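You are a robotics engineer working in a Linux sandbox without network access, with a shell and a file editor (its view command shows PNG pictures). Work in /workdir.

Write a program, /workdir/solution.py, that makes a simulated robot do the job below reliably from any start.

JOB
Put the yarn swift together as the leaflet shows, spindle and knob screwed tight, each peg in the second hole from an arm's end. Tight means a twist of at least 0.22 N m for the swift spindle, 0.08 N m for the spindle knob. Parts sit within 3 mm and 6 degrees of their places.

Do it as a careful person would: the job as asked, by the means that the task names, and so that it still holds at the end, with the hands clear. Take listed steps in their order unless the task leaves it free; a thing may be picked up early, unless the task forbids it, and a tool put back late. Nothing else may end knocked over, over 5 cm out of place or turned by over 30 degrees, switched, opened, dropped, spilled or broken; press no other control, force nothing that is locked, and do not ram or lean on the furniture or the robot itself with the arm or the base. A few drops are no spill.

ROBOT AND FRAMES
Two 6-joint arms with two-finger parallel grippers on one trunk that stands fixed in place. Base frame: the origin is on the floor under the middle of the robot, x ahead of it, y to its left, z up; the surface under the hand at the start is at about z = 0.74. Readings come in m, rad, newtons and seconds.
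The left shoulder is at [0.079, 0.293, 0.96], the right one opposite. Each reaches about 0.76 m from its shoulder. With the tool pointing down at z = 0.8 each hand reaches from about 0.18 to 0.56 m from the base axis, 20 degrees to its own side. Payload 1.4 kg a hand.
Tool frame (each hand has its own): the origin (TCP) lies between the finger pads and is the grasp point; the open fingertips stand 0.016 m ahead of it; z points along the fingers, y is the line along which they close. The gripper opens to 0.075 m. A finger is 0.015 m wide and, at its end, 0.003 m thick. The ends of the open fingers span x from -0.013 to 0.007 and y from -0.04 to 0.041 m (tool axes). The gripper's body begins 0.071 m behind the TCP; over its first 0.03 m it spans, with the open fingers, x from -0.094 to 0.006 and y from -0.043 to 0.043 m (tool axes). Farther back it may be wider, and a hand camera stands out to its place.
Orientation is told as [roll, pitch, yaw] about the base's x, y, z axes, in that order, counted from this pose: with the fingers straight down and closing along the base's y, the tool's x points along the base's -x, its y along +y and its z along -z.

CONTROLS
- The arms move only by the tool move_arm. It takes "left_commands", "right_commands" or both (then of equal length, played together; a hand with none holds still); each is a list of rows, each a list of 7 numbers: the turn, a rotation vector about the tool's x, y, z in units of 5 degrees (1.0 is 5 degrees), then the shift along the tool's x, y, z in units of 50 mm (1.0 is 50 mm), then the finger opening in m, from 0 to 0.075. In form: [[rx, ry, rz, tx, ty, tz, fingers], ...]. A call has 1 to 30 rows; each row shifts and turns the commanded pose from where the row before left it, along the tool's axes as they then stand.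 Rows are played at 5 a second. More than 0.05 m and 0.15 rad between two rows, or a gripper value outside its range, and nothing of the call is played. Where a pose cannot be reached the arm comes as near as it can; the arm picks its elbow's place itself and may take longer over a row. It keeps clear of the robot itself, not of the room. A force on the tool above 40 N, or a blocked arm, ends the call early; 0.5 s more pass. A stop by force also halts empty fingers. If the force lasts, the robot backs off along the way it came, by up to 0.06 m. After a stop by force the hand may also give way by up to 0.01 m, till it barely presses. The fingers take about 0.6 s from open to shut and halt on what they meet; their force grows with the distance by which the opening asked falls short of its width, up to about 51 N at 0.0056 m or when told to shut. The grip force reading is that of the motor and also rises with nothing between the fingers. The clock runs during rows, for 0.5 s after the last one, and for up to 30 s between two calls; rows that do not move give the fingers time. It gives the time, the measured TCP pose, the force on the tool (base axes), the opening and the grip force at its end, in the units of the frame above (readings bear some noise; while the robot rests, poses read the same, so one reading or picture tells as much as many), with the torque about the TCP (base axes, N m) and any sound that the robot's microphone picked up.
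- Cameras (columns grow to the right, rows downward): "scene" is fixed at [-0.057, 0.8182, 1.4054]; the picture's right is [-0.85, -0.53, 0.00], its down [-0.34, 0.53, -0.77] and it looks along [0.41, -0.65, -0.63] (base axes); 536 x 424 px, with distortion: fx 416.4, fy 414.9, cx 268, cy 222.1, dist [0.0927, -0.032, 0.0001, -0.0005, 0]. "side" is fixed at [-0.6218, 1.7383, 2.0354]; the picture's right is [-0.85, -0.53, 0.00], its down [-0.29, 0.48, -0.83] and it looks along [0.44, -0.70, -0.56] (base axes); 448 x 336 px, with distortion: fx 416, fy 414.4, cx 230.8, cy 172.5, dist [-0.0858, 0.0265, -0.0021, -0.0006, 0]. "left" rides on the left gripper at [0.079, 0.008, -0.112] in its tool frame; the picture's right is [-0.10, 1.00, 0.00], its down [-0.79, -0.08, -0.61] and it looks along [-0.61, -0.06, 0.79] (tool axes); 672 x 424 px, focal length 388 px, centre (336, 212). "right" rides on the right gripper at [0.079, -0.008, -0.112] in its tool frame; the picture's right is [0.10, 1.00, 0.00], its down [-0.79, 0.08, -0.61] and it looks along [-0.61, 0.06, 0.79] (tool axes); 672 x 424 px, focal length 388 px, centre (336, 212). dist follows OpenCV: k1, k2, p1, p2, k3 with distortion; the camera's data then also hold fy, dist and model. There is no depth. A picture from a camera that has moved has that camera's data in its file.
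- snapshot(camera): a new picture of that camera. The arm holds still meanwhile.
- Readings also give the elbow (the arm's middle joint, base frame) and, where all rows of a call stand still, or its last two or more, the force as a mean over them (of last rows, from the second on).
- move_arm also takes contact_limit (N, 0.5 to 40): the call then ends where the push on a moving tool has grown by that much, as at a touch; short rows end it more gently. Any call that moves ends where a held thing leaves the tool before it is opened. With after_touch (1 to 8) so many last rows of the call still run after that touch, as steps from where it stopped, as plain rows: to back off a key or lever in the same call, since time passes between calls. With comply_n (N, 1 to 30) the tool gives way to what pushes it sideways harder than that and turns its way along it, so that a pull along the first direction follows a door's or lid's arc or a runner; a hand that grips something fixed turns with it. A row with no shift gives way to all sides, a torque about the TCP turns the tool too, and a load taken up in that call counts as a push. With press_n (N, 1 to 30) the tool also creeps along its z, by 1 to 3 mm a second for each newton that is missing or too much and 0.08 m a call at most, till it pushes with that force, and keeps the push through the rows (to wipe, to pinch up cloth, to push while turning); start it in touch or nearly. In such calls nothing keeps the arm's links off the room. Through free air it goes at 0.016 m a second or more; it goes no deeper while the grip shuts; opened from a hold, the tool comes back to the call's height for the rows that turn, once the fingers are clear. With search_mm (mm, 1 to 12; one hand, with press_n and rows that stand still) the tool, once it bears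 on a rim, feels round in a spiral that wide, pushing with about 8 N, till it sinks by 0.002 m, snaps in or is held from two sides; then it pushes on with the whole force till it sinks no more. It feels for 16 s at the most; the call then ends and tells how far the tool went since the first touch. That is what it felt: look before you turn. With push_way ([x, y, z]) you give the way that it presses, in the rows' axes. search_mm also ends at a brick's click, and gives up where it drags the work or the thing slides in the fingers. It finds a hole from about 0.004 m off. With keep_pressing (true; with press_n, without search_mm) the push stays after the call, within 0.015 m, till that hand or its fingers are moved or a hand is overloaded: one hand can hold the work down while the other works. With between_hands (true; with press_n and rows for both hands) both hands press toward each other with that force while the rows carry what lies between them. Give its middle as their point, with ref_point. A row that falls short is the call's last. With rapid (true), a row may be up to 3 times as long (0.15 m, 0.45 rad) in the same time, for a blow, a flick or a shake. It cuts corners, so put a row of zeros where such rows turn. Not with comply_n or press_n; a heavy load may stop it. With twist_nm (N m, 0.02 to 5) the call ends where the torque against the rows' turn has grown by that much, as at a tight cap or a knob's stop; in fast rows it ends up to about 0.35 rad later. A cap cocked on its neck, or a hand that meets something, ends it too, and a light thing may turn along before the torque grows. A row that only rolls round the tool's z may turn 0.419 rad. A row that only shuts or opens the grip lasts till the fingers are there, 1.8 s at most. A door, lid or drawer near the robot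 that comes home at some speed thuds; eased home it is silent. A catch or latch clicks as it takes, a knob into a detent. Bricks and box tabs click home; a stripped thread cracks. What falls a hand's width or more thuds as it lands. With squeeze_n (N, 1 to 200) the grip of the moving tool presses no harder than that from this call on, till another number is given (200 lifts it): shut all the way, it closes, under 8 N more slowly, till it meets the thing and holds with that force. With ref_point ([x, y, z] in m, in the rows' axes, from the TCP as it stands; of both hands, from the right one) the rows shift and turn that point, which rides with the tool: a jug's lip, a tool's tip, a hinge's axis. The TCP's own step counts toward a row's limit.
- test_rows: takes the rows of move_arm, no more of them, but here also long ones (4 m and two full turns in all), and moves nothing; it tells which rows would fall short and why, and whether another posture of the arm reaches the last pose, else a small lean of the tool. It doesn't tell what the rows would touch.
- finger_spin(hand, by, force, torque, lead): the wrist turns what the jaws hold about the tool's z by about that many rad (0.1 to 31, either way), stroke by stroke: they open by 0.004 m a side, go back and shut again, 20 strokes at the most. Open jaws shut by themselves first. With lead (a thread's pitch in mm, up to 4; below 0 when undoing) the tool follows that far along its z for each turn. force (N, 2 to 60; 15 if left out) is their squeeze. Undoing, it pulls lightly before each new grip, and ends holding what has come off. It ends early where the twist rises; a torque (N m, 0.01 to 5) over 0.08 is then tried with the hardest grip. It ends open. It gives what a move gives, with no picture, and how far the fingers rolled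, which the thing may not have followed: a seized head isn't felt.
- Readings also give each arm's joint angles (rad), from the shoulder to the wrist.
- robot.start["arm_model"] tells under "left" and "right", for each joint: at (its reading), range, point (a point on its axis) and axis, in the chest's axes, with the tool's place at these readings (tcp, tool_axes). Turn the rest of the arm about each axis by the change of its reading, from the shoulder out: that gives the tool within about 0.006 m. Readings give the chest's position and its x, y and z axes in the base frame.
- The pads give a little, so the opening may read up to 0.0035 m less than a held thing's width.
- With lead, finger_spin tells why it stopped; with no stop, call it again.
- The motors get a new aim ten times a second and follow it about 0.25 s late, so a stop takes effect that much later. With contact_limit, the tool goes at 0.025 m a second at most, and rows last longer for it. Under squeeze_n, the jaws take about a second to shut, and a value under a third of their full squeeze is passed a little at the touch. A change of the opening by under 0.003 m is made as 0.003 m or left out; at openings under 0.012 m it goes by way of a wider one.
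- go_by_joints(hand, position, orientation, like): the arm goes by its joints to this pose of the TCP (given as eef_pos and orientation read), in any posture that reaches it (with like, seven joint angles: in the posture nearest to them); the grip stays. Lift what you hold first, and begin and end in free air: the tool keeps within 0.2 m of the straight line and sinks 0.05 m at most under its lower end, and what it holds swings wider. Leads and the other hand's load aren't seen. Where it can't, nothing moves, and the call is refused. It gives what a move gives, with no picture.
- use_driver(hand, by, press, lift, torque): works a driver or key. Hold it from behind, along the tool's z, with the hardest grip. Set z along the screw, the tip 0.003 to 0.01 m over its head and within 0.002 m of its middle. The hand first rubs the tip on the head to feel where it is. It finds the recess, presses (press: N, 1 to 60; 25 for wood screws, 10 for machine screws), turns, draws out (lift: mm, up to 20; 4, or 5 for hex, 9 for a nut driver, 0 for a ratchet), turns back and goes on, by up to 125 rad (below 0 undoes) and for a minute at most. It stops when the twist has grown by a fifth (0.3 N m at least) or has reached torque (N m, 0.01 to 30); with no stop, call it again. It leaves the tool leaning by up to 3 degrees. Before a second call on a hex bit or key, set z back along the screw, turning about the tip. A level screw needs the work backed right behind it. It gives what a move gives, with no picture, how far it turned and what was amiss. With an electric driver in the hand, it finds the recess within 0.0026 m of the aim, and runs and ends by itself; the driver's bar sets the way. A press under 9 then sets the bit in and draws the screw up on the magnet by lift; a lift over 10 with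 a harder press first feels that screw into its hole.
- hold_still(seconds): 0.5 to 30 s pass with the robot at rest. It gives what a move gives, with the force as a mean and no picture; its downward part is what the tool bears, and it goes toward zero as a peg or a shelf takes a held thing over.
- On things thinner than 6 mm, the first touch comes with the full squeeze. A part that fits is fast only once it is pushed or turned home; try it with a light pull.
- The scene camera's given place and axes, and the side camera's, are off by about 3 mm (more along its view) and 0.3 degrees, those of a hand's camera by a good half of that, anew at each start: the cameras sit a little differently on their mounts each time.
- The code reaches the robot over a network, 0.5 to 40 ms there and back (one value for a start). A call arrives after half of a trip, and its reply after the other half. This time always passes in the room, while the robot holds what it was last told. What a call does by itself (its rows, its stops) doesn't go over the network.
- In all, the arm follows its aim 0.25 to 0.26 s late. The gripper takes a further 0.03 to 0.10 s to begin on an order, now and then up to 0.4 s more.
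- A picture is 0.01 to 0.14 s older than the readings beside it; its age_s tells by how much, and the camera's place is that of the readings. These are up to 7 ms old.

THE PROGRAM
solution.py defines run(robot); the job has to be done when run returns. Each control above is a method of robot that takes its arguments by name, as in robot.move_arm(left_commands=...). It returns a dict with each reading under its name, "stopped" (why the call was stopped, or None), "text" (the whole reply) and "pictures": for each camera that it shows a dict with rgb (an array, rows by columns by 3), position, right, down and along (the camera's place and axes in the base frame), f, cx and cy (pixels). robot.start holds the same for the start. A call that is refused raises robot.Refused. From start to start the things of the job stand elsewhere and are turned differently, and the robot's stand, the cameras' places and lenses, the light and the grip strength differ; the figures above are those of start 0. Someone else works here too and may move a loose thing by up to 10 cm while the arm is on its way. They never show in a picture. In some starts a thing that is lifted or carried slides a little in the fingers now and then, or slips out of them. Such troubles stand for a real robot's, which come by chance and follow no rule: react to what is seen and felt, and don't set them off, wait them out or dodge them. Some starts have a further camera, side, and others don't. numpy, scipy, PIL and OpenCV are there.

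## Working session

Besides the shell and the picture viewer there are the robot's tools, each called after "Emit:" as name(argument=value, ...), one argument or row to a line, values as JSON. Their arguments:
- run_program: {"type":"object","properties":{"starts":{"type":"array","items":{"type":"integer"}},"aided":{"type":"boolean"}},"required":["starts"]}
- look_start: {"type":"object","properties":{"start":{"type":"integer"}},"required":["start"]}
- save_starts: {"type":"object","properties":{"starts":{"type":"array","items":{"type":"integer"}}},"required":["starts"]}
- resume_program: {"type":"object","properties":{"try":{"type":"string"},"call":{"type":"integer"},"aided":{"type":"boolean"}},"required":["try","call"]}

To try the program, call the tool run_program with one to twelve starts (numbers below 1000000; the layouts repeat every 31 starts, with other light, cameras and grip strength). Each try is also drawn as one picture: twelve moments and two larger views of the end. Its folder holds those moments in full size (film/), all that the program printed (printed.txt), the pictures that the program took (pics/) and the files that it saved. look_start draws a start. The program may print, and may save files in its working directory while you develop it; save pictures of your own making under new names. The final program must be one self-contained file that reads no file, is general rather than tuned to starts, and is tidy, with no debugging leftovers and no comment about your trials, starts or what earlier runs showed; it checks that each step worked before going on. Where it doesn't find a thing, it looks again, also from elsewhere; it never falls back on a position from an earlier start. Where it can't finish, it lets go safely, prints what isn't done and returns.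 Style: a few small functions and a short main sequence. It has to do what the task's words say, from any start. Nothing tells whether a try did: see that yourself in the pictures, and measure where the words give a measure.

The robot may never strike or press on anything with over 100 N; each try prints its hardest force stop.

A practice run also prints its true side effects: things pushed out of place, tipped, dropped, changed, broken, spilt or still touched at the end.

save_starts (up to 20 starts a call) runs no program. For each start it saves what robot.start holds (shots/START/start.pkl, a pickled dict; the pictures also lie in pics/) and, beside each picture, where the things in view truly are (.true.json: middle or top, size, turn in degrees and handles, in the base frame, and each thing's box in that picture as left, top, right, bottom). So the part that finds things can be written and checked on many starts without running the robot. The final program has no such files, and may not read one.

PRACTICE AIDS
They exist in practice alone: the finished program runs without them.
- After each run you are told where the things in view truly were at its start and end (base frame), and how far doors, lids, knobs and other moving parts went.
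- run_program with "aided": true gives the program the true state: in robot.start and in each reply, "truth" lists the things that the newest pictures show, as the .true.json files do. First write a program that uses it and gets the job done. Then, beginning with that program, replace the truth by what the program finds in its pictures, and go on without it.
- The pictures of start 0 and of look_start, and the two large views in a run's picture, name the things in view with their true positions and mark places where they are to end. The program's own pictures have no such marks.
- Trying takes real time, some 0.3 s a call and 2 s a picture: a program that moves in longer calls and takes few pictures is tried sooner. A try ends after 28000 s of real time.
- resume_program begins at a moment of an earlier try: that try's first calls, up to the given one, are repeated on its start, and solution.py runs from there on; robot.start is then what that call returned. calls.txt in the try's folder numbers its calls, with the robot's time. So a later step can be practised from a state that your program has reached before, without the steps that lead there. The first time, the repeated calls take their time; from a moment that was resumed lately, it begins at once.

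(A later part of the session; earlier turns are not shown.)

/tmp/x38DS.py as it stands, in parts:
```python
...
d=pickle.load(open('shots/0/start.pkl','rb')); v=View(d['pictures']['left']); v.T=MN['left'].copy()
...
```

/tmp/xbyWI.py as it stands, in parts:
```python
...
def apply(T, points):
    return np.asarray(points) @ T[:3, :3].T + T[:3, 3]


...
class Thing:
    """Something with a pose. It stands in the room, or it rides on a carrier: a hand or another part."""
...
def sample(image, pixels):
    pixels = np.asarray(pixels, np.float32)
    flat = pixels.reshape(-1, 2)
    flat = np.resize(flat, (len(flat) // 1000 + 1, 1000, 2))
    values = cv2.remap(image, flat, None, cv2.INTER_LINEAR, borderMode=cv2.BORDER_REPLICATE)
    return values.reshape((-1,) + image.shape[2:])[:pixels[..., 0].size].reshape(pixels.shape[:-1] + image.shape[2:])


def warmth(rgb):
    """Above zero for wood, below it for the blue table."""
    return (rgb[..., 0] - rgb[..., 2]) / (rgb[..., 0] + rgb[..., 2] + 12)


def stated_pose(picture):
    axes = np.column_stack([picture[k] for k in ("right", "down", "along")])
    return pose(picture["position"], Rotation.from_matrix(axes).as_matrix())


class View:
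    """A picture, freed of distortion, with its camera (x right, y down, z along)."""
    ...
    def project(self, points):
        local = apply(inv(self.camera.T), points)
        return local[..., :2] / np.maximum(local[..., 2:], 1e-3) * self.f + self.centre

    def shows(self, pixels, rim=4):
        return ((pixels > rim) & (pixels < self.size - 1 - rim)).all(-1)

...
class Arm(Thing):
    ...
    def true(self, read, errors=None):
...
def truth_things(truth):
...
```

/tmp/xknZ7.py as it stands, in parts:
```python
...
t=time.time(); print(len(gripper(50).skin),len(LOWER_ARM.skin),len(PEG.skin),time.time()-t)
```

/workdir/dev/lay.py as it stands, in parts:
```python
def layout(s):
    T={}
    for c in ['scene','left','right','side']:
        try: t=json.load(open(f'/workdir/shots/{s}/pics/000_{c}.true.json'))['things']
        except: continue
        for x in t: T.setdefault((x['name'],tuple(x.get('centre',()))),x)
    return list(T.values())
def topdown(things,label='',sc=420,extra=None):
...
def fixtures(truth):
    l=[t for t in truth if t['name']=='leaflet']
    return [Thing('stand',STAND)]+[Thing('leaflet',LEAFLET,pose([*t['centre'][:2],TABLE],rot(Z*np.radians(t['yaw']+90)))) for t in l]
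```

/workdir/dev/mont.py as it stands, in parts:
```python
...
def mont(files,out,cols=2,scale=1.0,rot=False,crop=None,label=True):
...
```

```bash
cd /workdir; cat dev/dv.py dev/hooks.py dev/build.sh; cat exp/e6.py; cat exp/e13.py
```

```text
# development helpers (exec'd after the sources)
import pickle,sys,time,json,io,os,glob
sys.path.insert(0,'/workdir/dev')
from mont import mont
np.set_printoptions(suppress=True,linewidth=200,precision=2)
NAMES={'lower swift foot':'lower foot','upper swift foot':'upper foot','bearing ring':'ring','yarn peg':'peg','swift spindle':'spindle','spindle knob':'knob','peg block':'block'}
def shape_of(n):
    return {'lower foot':LOWER_FOOT,'upper foot':UPPER_FOOT,'ring':RING,'lower arm':LOWER_ARM,'upper arm':UPPER_ARM,'peg':PEG,'spindle':SPINDLE,'knob':KNOB,'block':BLOCK}.get(n)
def truth_things(truth):
    out=[]
    for t in truth:
        n=t['name']
        if 'size' not in t or n=='leaflet': continue
        n=NAMES.get(n) or ('upper arm' if t['tilt']>90 else 'lower arm')
        R=rot(Z*np.radians(t['yaw']))
        if n=='spindle' and t['tilt']>20: R=R@rot(Y*np.radians(t['tilt']))
        out.append(Thing(n,shape_of(n),pose(t['centre'],R)))
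    return out
def draw(view,things,scale=2,gamma=1.0,spacing=4.0,only=None):
    im=(255*(np.clip(view.rgb,0,255)[:,:,::-1]/255)**gamma).astype(np.uint8)
    im=cv2.resize(im,None,fx=scale,fy=scale,interpolation=cv2.INTER_CUBIC)
    for t in only or things:
        if not len(t.shape.edges): continue
        rows,nr,ol=view.edges(t,[o for o in things if o is not t],spacing)
        if not len(rows): continue
        px=view.project(apply(t.T,rows[:,:3])); off,w=view.probe(px,nr,ol,rows[:,12]==HOLE,4)
        for u,o,k in zip(px,off,w):
            c=(0,255,0) if abs(o)<1.5 and k>.25 else (0,0,255)
            q=(u+0.5)*scale-0.5
            cv2.circle(im,(int(round(q[0]*8)),int(round(q[1]*8))),8 if scale>1.5 else 5,c,-1,cv2.LINE_AA,3)
    return im
def Tof(read,side):
    return pose(read[side+'_eef_pos'],Rotation.from_euler('xyz',read[side+'_orientation']).as_matrix()@DOWN)
def fmt(d): return '%s mm %s deg'%((np.asarray(d[:3])*1000).round(1),np.degrees(d[3:]).round(1))
class _P(pickle.Pickler):
    def persistent_id(s,o):
        if hasattr(o,'_is_robot'): return 'robot'
        if isinstance(o,Shape) and len(o.edges)==0 and len(o.hulls)==8: return ('gripper',round(o.hulls[4][1][:,1].max()*-2000))
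        if isinstance(o,(type,Shape,Thing)):
            for k,v in globals().items():
                if v is o and (k.isupper() or isinstance(o,type) and o.__module__==Shape.__module__): return k
def dumps(o):
    f=io.BytesIO(); _P(f).dump(o); return f.getvalue()
def loads(b,robot=None):
    u=pickle.Unpickler(io.BytesIO(b)); u.persistent_load=lambda k: robot if k=='robot' else gripper(k[1]) if isinstance(k,tuple) else globals()[k]; return u.load()
def load_looks(run):
    L=[];f=open(sorted(glob.glob('/workdir/runs/%s*'%run))[0]+'/looks.pkl','rb')
    while True:
        try: L.append(pickle.load(f))
        except EOFError: return L
def scene_of(l):
    v=View(dict(l['pic'],rgb=cv2.imdecode(l['pic']['png'],1)),Thing('c',local=l['cam']))
    return v,[Thing(n,shape_of(n),T) for n,T in l['things'] if shape_of(n)]+[Thing('h',gripper(round(o*500)*2),T) for T,o in l['hands']]
# development hooks: logging, checkpoints
LOG=open('log.txt','w')
exec(open('/workdir/dev/lay.py').read())
def P(*a): print(*a,file=LOG); LOG.flush()
class Rob:
    _is_robot=True
    def __init__(s,r,n=0): s.r=r; s.start=r.start; s.n=n; s.Refused=r.Refused; s.truth=r.start.get('truth'); s.npic=0; s.t=r.start.get('time_s',0)
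    def __getattr__(s,name):
        f=getattr(s.r,name)
        def g(**kw):
            try: o=f(**kw)
            except s.Refused as e:
                P('   REFUSED',name,e); raise
            if name!='test_rows': s.n+=1
            s.truth=o.get('truth',s.truth); s.t=o.get('time_s',s.t)
            if name=='snapshot': s.last_pic=o['pictures'][kw['camera']]; s.npic+=1; return o
            side=kw.get('hand') or ('left' if 'left_commands' in kw or 'right_commands' not in kw else 'right')
            opt={k:(round(v,3) if isinstance(v,float) else v) for k,v in kw.items() if 'commands' not in k and k!='hand'}
            extra=[l for l in o['text'].split('\n') if not l.startswith(('time_s','left_e','right_e','left_o','right_o','left_c','right_c','left_f','right_f','left_g','right_g','left_j','right_j','chest','left joints','right joints','truth'))]
            if side+'_eef_pos' in o:
                P('   #%d %.1fs'%(s.n,s.t),side[0],name if name!='move_arm' else '%dr'%len(kw[side+'_commands']),opt or '',o[side+'_eef_pos'],'F',o[side+'_contact_force'],'M',o[side+'_ft_torque'],'g %.4f %.0f'%(o[side+'_opening'],o[side+'_gripper_force']),' | '.join(extra)[:400])
            else: P('   ',name,o['text'][:400])
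            return o
        return g
LOOKS=[]
_sight=Bench.sight
def sight(self,view,thing,others):
    T0=inv(view.camera.T)@thing.T; r=_sight(self,view,thing,others)
    d=gap(view.camera.T@T0,thing.T)
    self.note=getattr(self,'note',[])+['%s%s'%(thing.name.replace('lower ','L').replace('upper ','U'),('(%.0f,%.0f,%.0f|%.1f)'%(*d[:3]*1000,np.degrees(norm(d[3:]))) if norm(d[:3])>.001 or norm(d[3:])>.01 else '') if r else {False:'!',None:'.'}[r])]
    return r
Bench.sight=sight
_look=Bench.look
def look(self,hand,*a,**k):
    self.note=[]; state=dumps(self); r=_look(self,hand,*a,**k)
    P(' look %d'%len(LOOKS),hand.name,' '.join(self.note))
    pic=self.robot.last_pic; cam=getattr(hand,'camera',hand)
    LOOKS.append(dict(state=state,n=self.robot.n,pic=dict(pic,rgb=None,png=cv2.imencode('.png',np.asarray(pic['rgb'],np.uint8))[1]),cam=cam.T,things=[(t.name,t.T) for t in self.things],hands=[(h.T,h.opening) for h in self.hands],truth=self.robot.truth,side=hand.name))
    with open('looks.pkl','ab') as f: pickle.dump(LOOKS[-1],f); LOOKS[-1]=None
    return r
Bench.look=look
def checkpoint(B,name,**extra):
    P('== checkpoint',name,'call',B.robot.n)
    open('cp_%s.pkl'%name,'wb').write(dumps((B,B.robot.n,extra)))
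def restore(robot,path):
    r=Rob(robot); B,r.n,extra=loads(open(path,'rb').read(),r); return B
def from_truth(B):
    for t in truth_things(layout(START%31)):
        B.things.append(B.belief.enter(t,[.002,.002,.0002,.001,.001,.015 if t.shape.radius>.06 or abs(t.T[2,2])<.6 else 1e-4]))
    B.fixtures+=[Thing('leaflet',LEAFLET,pose([*t['centre'][:2],TABLE],rot(Z*np.radians(t['yaw']+90)))) for t in layout(START%31) if t['name']=='leaflet']
def part(B,name): return [t for t in B.things if t.name==name][0]
def versus(B,*names):
    for u in truth_things(B.robot.truth or []):
        c=[t for t in B.things if t.name==u.name or 'arm' in t.name and 'arm' in u.name]
        if c and (not names or u.name in names):
            t=min(c,key=lambda t:norm(t.p-u.p)); P('    truth',u.name,u.p.round(3).tolist(),'y%.0f est y%.0f'%(np.degrees(heading(u.T[:3,0])),np.degrees(heading(t.T[:3,0]))),'est-true',((t.p-u.p)*1000).round(1))
def NOTE(B,tag,t,T,mouth=0):
    d=gap(T@pose(Z*mouth),t.T@pose(Z*mouth)); tr=[u for u in truth_things(B.robot.truth or []) if u.name==t.name or 'arm' in t.name and 'arm' in u.name]
    u=min(tr,key=lambda u:norm(u.p-t.p)) if tr else None
    P('>>',t.name,tag,'off',(d[:3]*1000).round(1),'tilt',np.degrees(swing(T[:3,2],t.T[:3,2]))[:2].round(1),'yaw %.1f'%wrap(np.degrees(d[5]),180) if t.shape.radius>.12 else '', 'true %s y%.0f est-true %s'%(u.p.round(3).tolist(),np.degrees(heading(u.T[:3,0])),((t.p-u.p)*1000).round(1)) if u else '')
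START=int(os.getcwd().split('start')[-1]) if 'start' in os.getcwd() else 0
#!/bin/bash
# usage: dev/build.sh files... : dev build of solution.py
cd /workdir; cat src/[a-y]_*.py dev/dv.py dev/hooks.py "$@" > solution.py; python3 -m py_compile solution.py
exec(open('/workdir/exp/e5.py').read().split('def run')[0])
_look2=Bench.look
def look2(B,hand):
    seen=_look2(B,hand); again=False
    for t in seen:
        if seen[t] is False and t is not hand.held:
            c=[u for u in truth_things(B.robot.truth or []) if u.name==t.name or 'arm' in t.name and 'arm' in u.name]
            if not c: continue
            u=min(c,key=lambda u:norm(u.p-t.p)); T=u.T
            if is_bar(t): T=min(variants(t,T),key=lambda T:norm(gap(T,t.T)))
            if (norm(u.p-t.p)>.006 or is_bar(t) and norm(gap(T,t.T)[3:])>.04) and (t.carrier is None or 'arm' in t.name):
                P('TRUTH re-put',t.name,fmt(gap(t.T,T))); B.belief.put(t,inv(t.carrier.T)@T if t.carrier else T,[.002,.002,.0003,.002,.002,.015],t.carrier); again=True
    return _look2(B,hand) if again else seen
Bench.look=look2
def attempt(B,name,f):
    for k in range(3):
        try:
            f(); checkpoint(B,name); return
        except Trouble as e:
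            P('TROUBLE',name,e); checkpoint(B,'trouble_%s%d'%(name,k))
            if 'no plan' in str(e) or 'not in' in str(e): raise
            for h in B.hands:
                if h.held: let_go(B,h); withdraw(B,h)
    raise Trouble(name)
def run(robot):
    B=Bench(Rob(robot)); from_truth(B); L,R=B.hands
    B.look(L); B.look(R)
    lf,uf,sp,ring,la,ua,kn=[part(B,n) for n in ('lower foot','upper foot','spindle','ring','lower arm','upper arm','knob')]
    Q=rot(Z*np.pi/2)
    try:
        site=choose_site(B); P('site',site[:3,3],np.degrees(heading(site[:3,0])))
        attempt(B,'lf',lambda:set_down(B,fetch(B,lf,site,0.02),site))
        attempt(B,'feet',lambda:mount(B,uf,Joint(lf,pose(R=Q),0.021),cross_lap)); B.belief.pin(uf,lf,min(variants(uf,pose(R=Q)),key=lambda T:norm(gap(T,uf.local))),[.0003]*3+[.003]*3)
        j=Joint(lf,pose(Z*.037),0.02,-0.045,True,0.008); attempt(B,'spindle_in',lambda:mount(B,sp,j))
        attempt(B,'spindle',lambda:screw(B,sp,j,0.35,29))
        attempt(B,'ring',lambda:mount(B,ring,Joint(sp,pose(Z*.0117),0.0383,-0.005)))
        s=inv(sp.T)@lf.T@pose(Z*.0617,Q); s[:2,3]=0
        attempt(B,'la',lambda:mount(B,la,Joint(sp,s,0.0283,-0.008)))
        attempt(B,'ua',lambda:mount(B,ua,Joint(la,pose(R=Q),0.0203,0.0)))
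        j=Joint(sp,pose(Z*.0442),0.0123,-0.0115,False,0.008); attempt(B,'knob_on',lambda:mount(B,kn,j))
        attempt(B,'knob',lambda:screw(B,kn,j,0.2,15))
        holes=sorted([Joint(a,pose([x,0,.043]),0.014,-0.049,True) for a in (la,ua) for x in (-.14,.14)],key=lambda j:-norm((j.base.T@j.seat)[:3,3]-shoulder(-1)))
        pegs=[t for t in B.things if t.name=='peg']
        for j in holes:
            peg=min(pegs,key=lambda t:plan_move(pickups(B.hands,t,obstacles(B,t)),t,j.base.T@j.seat,0.03,obstacles(B,t))[0]); pegs.remove(peg)
            try: attempt(B,'peg%d'%len(pegs),lambda:mount(B,peg,j))
            except Trouble as e: pass
    except Trouble as e:
        P('GIVE UP',e)
exec(open('/workdir/exp/reput.py').read())
def run(robot):
    B=Bench(Rob(robot)); from_truth(B); L,R=B.hands
    B.look(L); B.look(R)
    lf=part(B,'lower foot'); c=[]
    names=['peg','peg','knob'][START//31%3]
    for t in [t for t in B.things if t.name==names]:
        rel=obstacles(B,t); op=pickups(B.hands,t,rel)
        for x in (-.08,.08):
            j=Joint(lf,pose([x,0,.012+.049-.014]),.014,-.049,True) if names=='peg' else Joint(lf,pose([x,0,.012+.0115-.014]),.014,-.0115,True)
            c.append((plan_move(op,t,j.base.T@j.seat,.03,rel)[0],len(c),t,j))
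    _,_,t,j=min(c)
    for k in range(2):
        try: hand=fetch(B,t,j.base.T@j.seat,.035); break
        except Trouble as e: P('TROUBLE',e)
    fit=Fit(B,hand,j); rng=np.random.default_rng(START)
    travel(B,hand,fit.tool((0,0,22))); fit.look(); hand.trim(); hand.go(fit.tool((0,0,15)),fit.tool((0,0,8))); fit.look(); hand.trim()
    P('>> lag',(hand.lag[:3]@fit.axes*1000).round(1),hand.lag[3:].round(3),inverse(hand.sign,hand.arm.read).round(2))
    V={'old':[(.5,0,4),(.5,0,1),(.5,0,-1.5)],
       'up':[(0,0,16),(0,0,16),(0,0,10),(0,0,6),(0,0,3),(0,0,0),(0,0,-2)],
       'side':[(0,-4,16),(0,-9,16),(0,-5,11),(0,-1,7),(0,0,3),(0,0,0),(0,0,-2)],
       'wig':[(0,6,16),(0,-6,16),(0,4,11),(0,-3,7),(0,2,3),(0,-1,0),(0,0,-2)]}
    for name,rows in V.items():
        E=[]
        for k in range(8):
            u,v=rng.uniform(-2.5,2.5,2)
            fit.play(*[[(u+a,v+b,h)] for a,b,h in rows],[(u,v,-1),(0,0),(0,0,-2)])
            E.append(fit.place-[u,v,0]); P('  land',name,round(u,1),round(v,1),E[-1].round(1),hand.force)
        P('>>',name,'mean',np.mean(E[1:],0).round(1),'sd',np.std(E[1:],0).round(2))
```

```bash
cd /workdir; cat dev/lay.py; cat dev/fakes.sh; ls dev exp; cat dev/fake.py 2>/dev/null | head -120; cat dev/x.sh; cat dev/ed.py; cat exp/e5.py
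```

```text
def layout(s):
    T={}
    for c in ['scene','left','right','side']:
        try: t=json.load(open(f'/workdir/shots/{s}/pics/000_{c}.true.json'))['things']
        except: continue
        for x in t: T.setdefault((x['name'],tuple(x.get('centre',()))),x)
    return list(T.values())
def topdown(things,label='',sc=420,extra=None):
    im=np.full((int(.75*sc),int(1.2*sc),3),255,np.uint8)
    px=lambda p:np.stack([(0.75-np.asarray(p)[...,1])*sc,(0.8-np.asarray(p)[...,0])*sc],-1).astype(np.int32)
    for sg in (1,-1):
        for r in (.49,.6): cv2.circle(im,tuple(px(shoulder(sg)).tolist()),int(r*sc),(220,220,220),1)
    col={'lower foot':(0,120,0),'upper foot':(0,200,120),'lower arm':(200,0,0),'upper arm':(250,150,0),'ring':(120,120,120),'knob':(0,0,255),'spindle':(200,0,200),'peg':(0,0,0),'block':(100,170,220)}
    for t in sorted(things,key=lambda t:t.name!='block'):
        for _,c in t.shape.hulls: cv2.fillConvexPoly(im,cv2.convexHull(px(apply(t.T,c))),col.get(t.name,(180,180,180)))
    for a,b in extra or []: cv2.line(im,tuple(px(a).tolist()),tuple(px(b).tolist()),(0,0,255),1)
    cv2.putText(im,str(label),(3,16),0,.55,(0,0,0),1); cv2.rectangle(im,(0,0),(im.shape[1]-1,im.shape[0]-1),(0,0,0))
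    return im
class FakeArm: local=np.zeros(18)
class FakeHand:
    def __init__(s,sign): s.sign=sign; s.name='left' if sign>0 else 'right'; s.T=pose([.3,.3*sign,.95],DOWN); s.arm=FakeArm()
    def joints(s,poses): return inverse(s.sign,poses)
    def __repr__(s): return s.name[0]
def fixtures(truth):
    l=[t for t in truth if t['name']=='leaflet']
    return [Thing('stand',STAND)]+[Thing('leaflet',LEAFLET,pose([*t['centre'][:2],TABLE],rot(Z*np.radians(t['yaw']+90)))) for t in l]
#!/bin/bash
cd /workdir; printf '%s\n' "$@" | OMP_NUM_THREADS=1 OPENBLAS_NUM_THREADS=1 xargs -P2 -I{} sh -c 'python3 dev/fake.py {} > /tmp/fake{}.out 2>&1'
for s in "$@"; do tail -4 /tmp/fake$s.out; grep "${PAT:-PLAN\|TROUB\|site\|UNRE}" /tmp/fake_start$s/log.txt; done
dev:
__pycache__
base0.py
build.sh
dv.py
ed.py
fake.py
fakes.sh
hooks.py
kin.py
lay.py
lg.sh
mont.py
multi.sh
pk.py
replay.py
resid.py
show.sh
sm.sh
x.sh

exp:
e1.py
e10.py
e11.py
e12.py
e13.py
e2.py
e3.py
e4.py
e5.py
e6.py
e7.py
e8.py
e9.py
m1.py
reput.py
util.py
# a kinematic stand-in: perfect motion, no pictures; for catching errors in the planning code
import sys,os,pickle,numpy as np,importlib.util,time
s=int(sys.argv[1]); d='/tmp/fake_start%d'%s; os.makedirs(d,exist_ok=True); os.chdir(d)
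ns={'__name__':'sol'}; import types; m=types.ModuleType('sol'); sys.modules['sol']=m; exec(open('/workdir/solution.py').read(),m.__dict__)
globals().update({k:v for k,v in m.__dict__.items() if not k.startswith('__')})
class Fake:
    Refused=RuntimeError
    def __init__(f):
        f.start=pickle.load(open('/workdir/shots/%d/start.pkl'%(s%31),'rb')); f.T={k:Tof(f.start,k) for k in('left','right')}; f.o={k:.075 for k in f.T}; f.t=0; f.B=None
    def reply(f):
        r=dict(stopped=None,text='',time_s=f.t)
        for k,T in f.T.items():
            r.update({k+'_eef_pos':T[:3,3].round(4).tolist(),k+'_orientation':Rotation.from_matrix(T[:3,:3]@DOWN.T).as_euler('xyz').tolist(),k+'_contact_force':[0,0,0],k+'_ft_torque':[0,0,0],k+'_opening':f.o[k],k+'_gripper_force':0,k+'_joint angles':[0]*7})
        return r
    def move_arm(f,left_commands=None,right_commands=None,**kw):
        for k,rows in(('left',left_commands),('right',right_commands)):
            for r in rows or []:
                assert norm(r[3:6])<=1.0001 and norm(np.radians(np.array(r[:3])*5))<=.1501 or kw.get('rapid') or norm(r[:2])+norm(r[3:6])<1e-9,r
                f.T[k]=f.T[k]@pose(np.array(r[3:6])*.05,rot(np.radians(np.array(r[:3])*5)))
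                q=inverse(1 if k=='left' else -1,f.T[k])
                if slack(q)<0: P('UNREACHABLE',q)
                if r[6]>0: f.o[k]=r[6]
                elif f.o[k]>0 and not f.hand(k).held: f.o[k]=next((fr.frame.f_locals['width'] for fr in __import__('inspect').stack(0) if 'width' in fr.frame.f_locals),.03)
        f.t+=.5+.2*len(left_commands or right_commands); return f.reply()
    def hand(f,k): return f.B.hands[k=='right']
    def go_by_joints(f,**kw): f.t+=.9; return f.reply()
    def finger_spin(f,**kw): f.t+=20; return f.reply()
F=Fake()
def look(B,hand,*a,**k): F.B=B; return {t:True for t in B.things}
m.Bench.look=look; m.Bench.sight=lambda *a:True
t=time.time(); m.run(F); print(s,'robot %.0f s, cpu %.0f s'%(F.t,time.time()-t))
#!/bin/bash
# usage: dev/x.sh <<'E' ... E : runs a snippet after all sources + helpers
cd /workdir; f=$(mktemp /tmp/xXXXX.py); cat src/[a-y]_*.py dev/dv.py - > $f; OMP_NUM_THREADS=1 OPENBLAS_NUM_THREADS=1 python3 $f "$@"
def sub(f,a,b,n=1):
    f=f if '/' in f else [g for g in __import__('glob').glob('/workdir/src/%s_*.py'%f)][0]
    s=open(f).read(); assert s.count(a)>=1,(f,a); open(f,'w').write(s.replace(a,b) if n==0 else s.replace(a,b,n))
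def between(f,a,b,new):
    f=f if '/' in f else [g for g in __import__('glob').glob('/workdir/src/%s_*.py'%f)][0]
    s=open(f).read(); i=s.index(a); j=s.index(b,i) if b else len(s); open(f,'w').write(s[:i]+new+s[j:])
MODE=START//31%2
def choose_site(B):
    rel=obstacles(B,part(B,'lower foot'),part(B,'upper foot'))
    S=np.array([pose([x,y,0.752],rot(Z*a)) for x in np.arange(.35,.52,.015) for y in np.arange(-.1,.5,.02) for a in np.arange(12)*np.pi/12])
    Q=pose(R=rot(Z*np.pi/2)); up=pose(Z*.062)
    pts=np.vstack([LOWER_FOOT.skin,apply(Q,UPPER_FOOT.skin),apply(up,LOWER_ARM.skin),apply(up@Q,LOWER_ARM.skin)])
    c=rel.crowding(S,pts)+Relief([part(B,'upper foot')]).crowding(S,LOWER_FOOT.skin); p=S[:,:3,3]
    c+=1e3*(np.linalg.norm(p[:,:2]-[.06,.3],axis=1)>.43)+10*np.linalg.norm(p[:,:2]-[.36,0.0],axis=1)+.2*np.abs(wrap(np.arctan2(S[:,1,0],S[:,0,0])-heading(part(B,'lower foot').T[:3,0]),np.pi))
    return S[c.argmin()]
def run(robot):
    B=Bench(Rob(robot)); from_truth(B); L,R=B.hands
    B.look(L); B.look(R)
    lf,uf,sp,ring,la,ua,kn=[part(B,n) for n in ('lower foot','upper foot','spindle','ring','lower arm','upper arm','knob')]
    Q=rot(Z*np.pi/2)
    try:
        site=choose_site(B); P('site',site[:3,3],np.degrees(heading(site[:3,0])))
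        set_down(B,fetch(B,lf,site,0.02),site)
        mount(B,uf,Joint(lf,pose(R=Q),0.021),cross_lap); B.belief.pin(uf,lf,min(variants(uf,pose(R=Q)),key=lambda T:norm(gap(T,uf.local))),[.0003]*3+[.003]*3); checkpoint(B,'feet')
        j=Joint(lf,pose(Z*.037),0.02,-0.045,True,0.009); mount(B,sp,j); checkpoint(B,'spindle_in')
        screw(B,sp,j,0.3); checkpoint(B,'spindle')
        mount(B,ring,Joint(sp,pose(Z*.0117),0.0383,-0.005)); checkpoint(B,'ring')
        s=inv(sp.T)@lf.T@pose(Z*.0617,Q); s[:2,3]=0
        mount(B,la,Joint(sp,s,0.0283,-0.008)); checkpoint(B,'la')
        mount(B,ua,Joint(la,pose(R=Q),0.0203,0.0)); checkpoint(B,'ua')
        j=Joint(sp,pose(Z*.0442),0.0123,-0.0115,False,0.008); mount(B,kn,j); checkpoint(B,'knob_on')
        screw(B,kn,j,0.12); checkpoint(B,'knob')
        holes=sorted([Joint(a,pose([x,0,.043]),0.014,-0.049,True) for a in (la,ua) for x in (-.14,.14)],key=lambda j:-norm((j.base.T@j.seat)[:3,3]-shoulder(-1)))
        pegs=[t for t in B.things if t.name=='peg']
        for j in holes:
            peg=min(pegs,key=lambda t:plan_move(pickups(B.hands,t,obstacles(B,t)),t,j.base.T@j.seat,0.03,obstacles(B,t))[0]); pegs.remove(peg)
            try: mount(B,peg,j); checkpoint(B,'peg%d'%len(pegs))
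            except Trouble as e:
                if 'no plan' not in str(e): raise
    except Trouble as e:
        P('TROUBLE',e); checkpoint(B,'trouble')
```

View /workdir/start0/pics/000_scene.png

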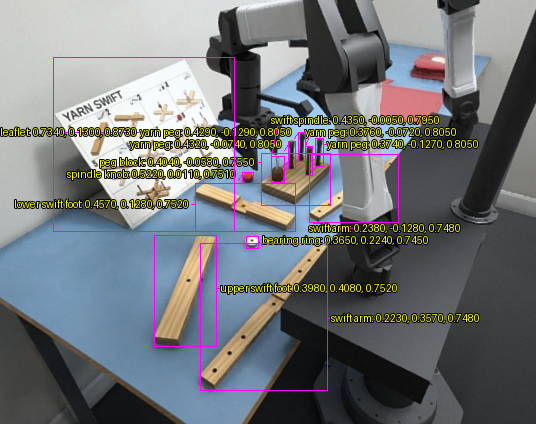

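```bash
cd /workdir; cp -r src bak/src_1150; dev/x.sh <<'E'
exec(open('/workdir/dev/lay.py').read())
ims=[]
for s in range(31):
    L=layout(s); ims.append(topdown(truth_things(L)+fixtures(L),s,sc=330))
for k in range(2):
    part=ims[16*k:16*k+16]
    while len(part)<16: part.append(np.full_like(ims[0],255))
    cv2.imwrite('lay%d.png'%k,np.vstack([np.hstack(part[i:i+4]) for i in range(0,16,4)]))
E
```

```text
(no output)
```

View /workdir/lay0.png

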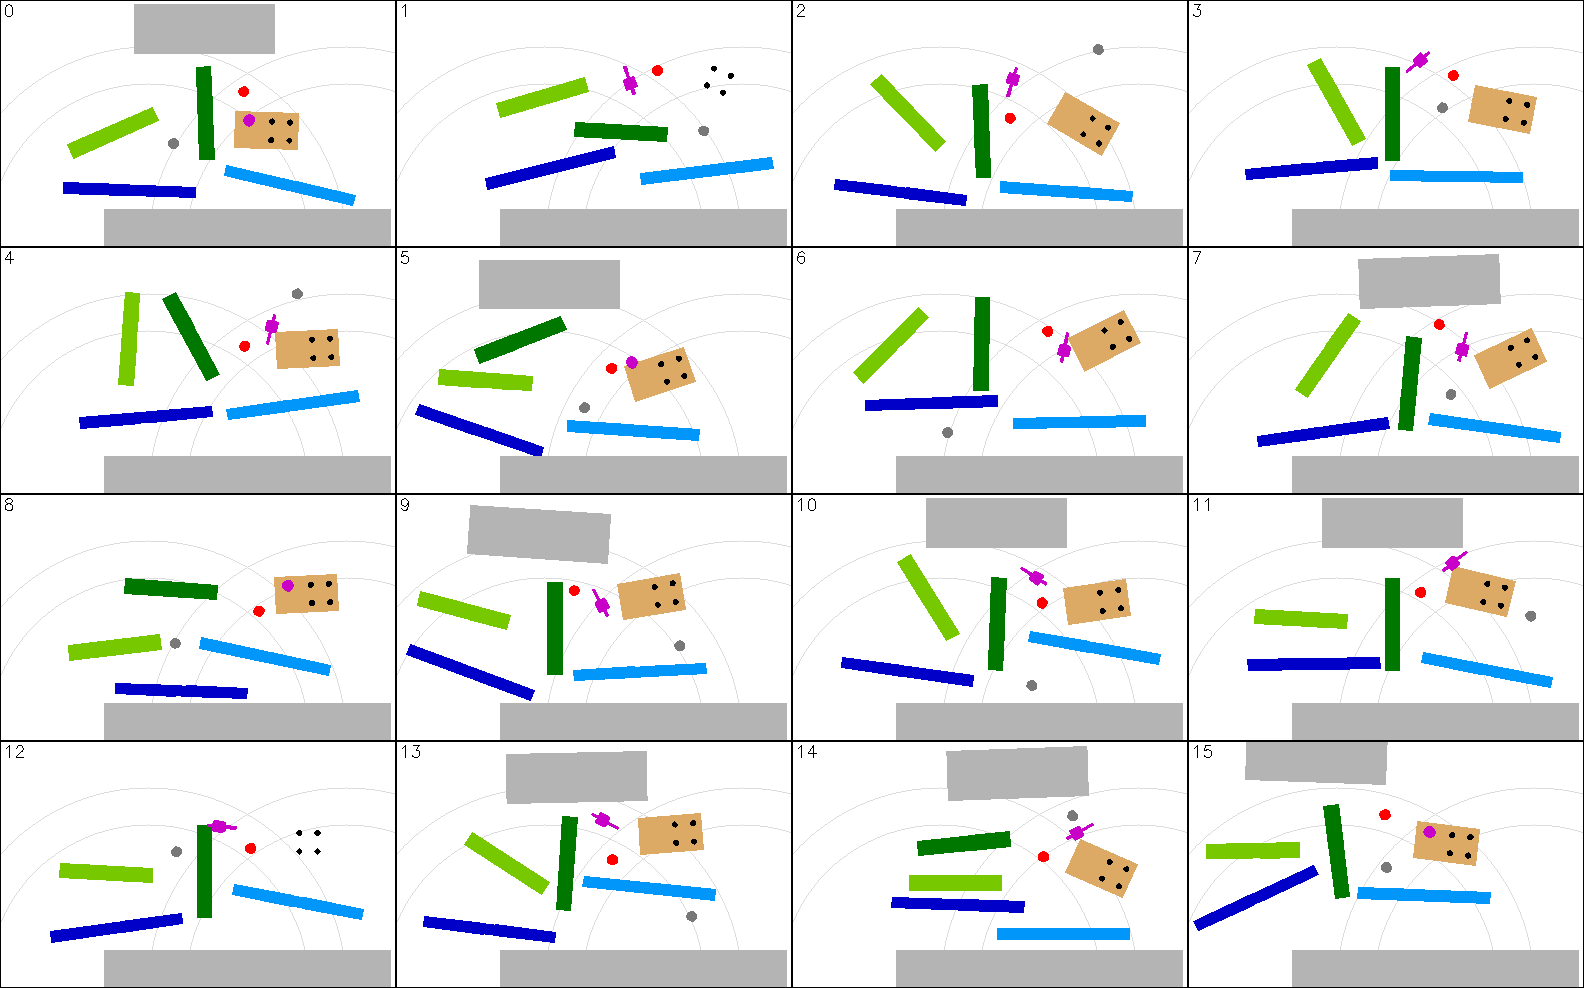

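View /workdir/lay1.png

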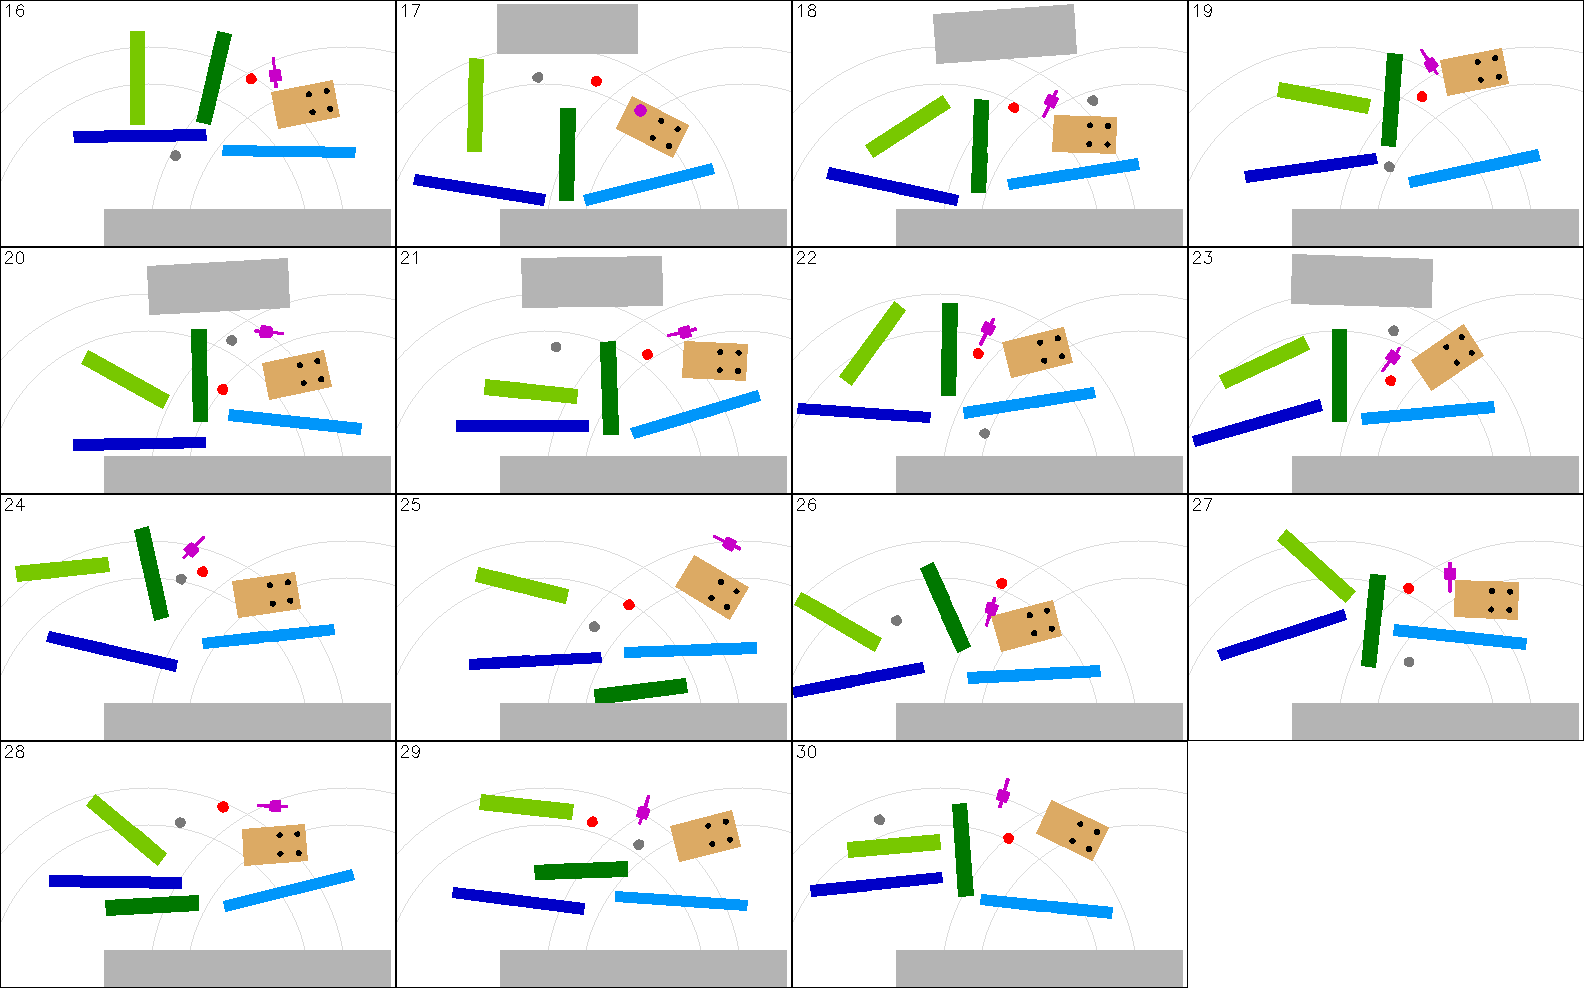

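```bash
cd /workdir; cat dev/mont.py; dev/x.sh <<'E'
exec(open('/workdir/dev/lay.py').read())
for s in (1,2,3,4,24): print(s,[(t['name'],t.get('centre')) for t in layout(s) if 'swift' not in t['name'] and 'peg' not in t['name'] and 'ring' not in t['name'] and 'knob' not in t['name']])
ims=[cv2.imread('shots/%d/pics/000_scene.png'%s) for s in (1,2,3,4,6,8,24,25,26)]
ims=[cv2.resize(i,(520,400)) for i in ims]
cv2.imwrite('m.png',np.vstack([np.hstack(ims[i:i+3]) for i in (0,3,6)]))
E
```

```text
import sys,cv2,numpy as np
def mont(files,out,cols=2,scale=1.0,rot=False,crop=None,label=True):
    ims=[]
    for f in files:
        im=cv2.imread(f) if isinstance(f,str) else f
        if crop: im=im[crop[1]:crop[3],crop[0]:crop[2]]
        if rot: im=im[::-1,::-1]
        im=cv2.resize(im,None,fx=scale,fy=scale,interpolation=cv2.INTER_CUBIC if scale>1 else cv2.INTER_AREA)
        if label and isinstance(f,str): cv2.putText(im,f.split('/')[-1][:-4],(3,14),0,0.5,(0,255,255),1)
        ims.append(im)
    h=max(i.shape[0] for i in ims); w=max(i.shape[1] for i in ims)
    ims=[np.pad(i,((0,h-i.shape[0]),(0,w-i.shape[1]),(0,0))) for i in ims]
    while len(ims)%cols: ims.append(np.zeros_like(ims[0]))
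    cv2.imwrite(out,np.vstack([np.hstack(ims[i:i+cols]) for i in range(0,len(ims),cols)]))
if __name__=='__main__':
    import argparse
    a=argparse.ArgumentParser(); a.add_argument('files',nargs='+'); a.add_argument('-o',default='m.png'); a.add_argument('-c',type=int,default=2); a.add_argument('-s',type=float,default=1); a.add_argument('-r',action='store_true'); a.add_argument('--crop',type=int,nargs=4)
    a=a.parse_args(); mont(a.files,a.o,a.c,a.s,a.r,a.crop)
1 [('red t-shirt', [0.445, -0.77, 0.742])]
2 []
3 []
4 [('red t-shirt', [0.445, -0.72, 0.742])]
24 [('red t-shirt', [0.495, -0.619, 0.742])]
```

View /workdir/m.png

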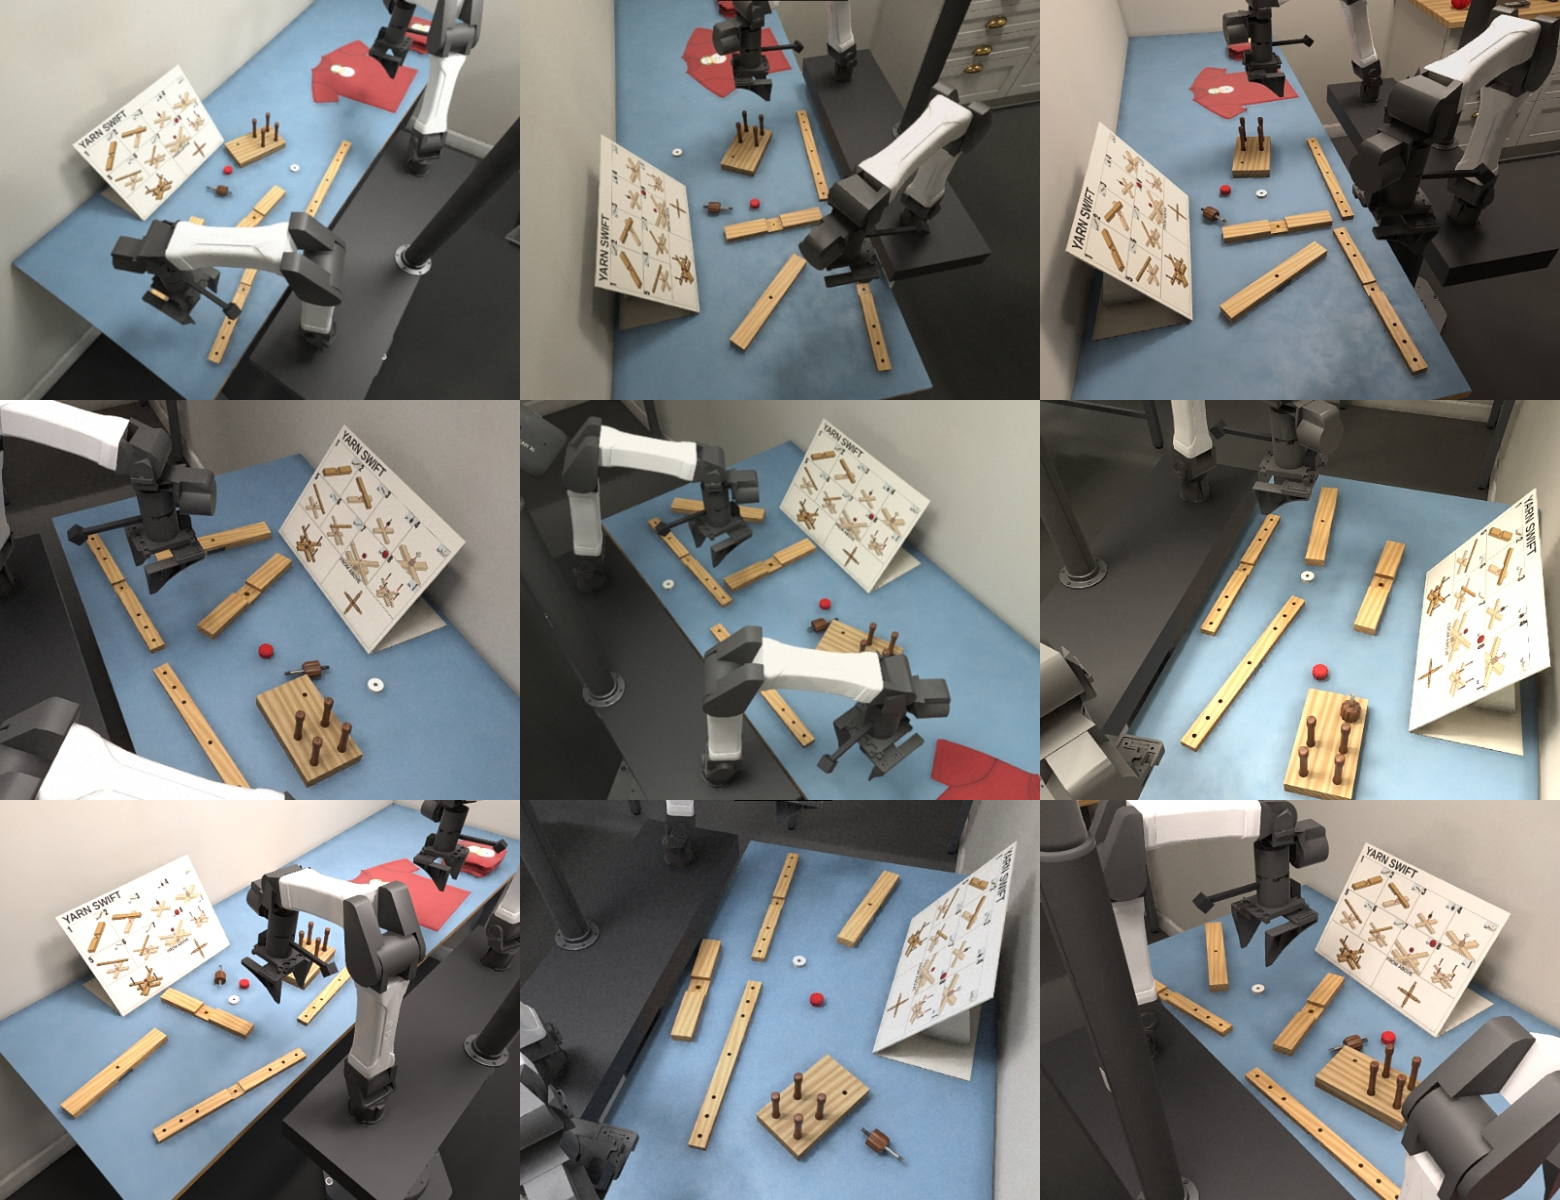

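```bash
cd /workdir; dev/x.sh <<'E'
ims=[cv2.imread('shots/%d/pics/000_%s.png'%(s,c)) for s in (3,24,105) for c in ('left','right')]
mont(ims,'m.png',2,0.8,label=False)
exec(open('/workdir/dev/lay.py').read())
import collections
D=collections.defaultdict(list)
for s in list(range(31))+list(range(100,120)):
    st=pickle.load(open('shots/%d/start.pkl'%s,'rb')); pic=st['pictures']['scene']; v=View(pic,Thing('c',local=stated_pose(pic)))
    L=np.log(v.rgb+4); tab=np.median(L[warmth(v.rgb)<-0.08],0); L-=tab
    D['table'].append(np.exp(tab))
    tr={t['name'] for t in json.load(open(f'shots/{s}/pics/000_scene.true.json'))['things']}
    for t in truth_things(json.load(open(f'shots/{s}/pics/000_scene.true.json'))['things']):
        loc={'ring':[(.009,0,.005),(-.009,0,.005),(0,.009,.005)],'knob':[(0,0,.011)],'spindle':[(0,0,-.01)],'peg':[(0,0,.04)],'block':[(-.06,-.02,.015),(-.03,0,.015)]}.get(t.name,[(.06,0,.01),(-.06,0,.01),(.12,0,.01)])
        px=v.project(apply(t.T,loc))
        if v.shows(px).all(): D[t.name.split()[-1]].append(np.median(sample(L,px),0))
for k,v in D.items():
    v=np.array(v)
    if k=='table': print(k,np.percentile(v,[0,50,100],axis=0).round().tolist()); continue
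    f=np.c_[v[:,0]-v[:,2],v[:,0]-v[:,1],v[:,1]]
    print(k,len(v),'r/b',np.percentile(f[:,0],[5,20,50,95]),'r/g',np.percentile(f[:,1],[5,20,50,95]),'g',np.percentile(f[:,2],[5,20,50,95]))
E
```

```text
table [[98.0, 119.0, 137.0], [129.0, 154.0, 173.0], [203.0, 250.0, 258.0]]
foot 102 r/b [0.48 0.77 0.9  0.98] r/g [0.22 0.33 0.39 0.43] g [-0.22 -0.    0.11  0.28]
ring 51 r/b [0.18 0.23 0.28 0.39] r/g [0.1  0.13 0.17 0.22] g [-0.04  0.2   0.32  0.51]
arm 101 r/b [0.36 0.57 0.84 0.97] r/g [0.19 0.25 0.38 0.43] g [-0.78 -0.1   0.12  0.34]
peg 204 r/b [0.1  0.47 0.76 1.04] r/g [0.07 0.31 0.45 0.57] g [-1.17 -0.92 -0.49  0.03]
spindle 51 r/b [0.74 0.87 0.93 1.08] r/g [0.45 0.51 0.54 0.6 ] g [-1.1  -0.85 -0.69 -0.44]
knob 51 r/b [0.41 1.23 1.41 1.67] r/g [0.4  1.15 1.31 1.61] g [-1.16 -1.02 -0.85 -0.16]
block 46 r/b [0.43 0.78 0.82 0.87] r/g [0.22 0.34 0.37 0.42] g [-0.41 -0.03  0.09  0.2 ]
```

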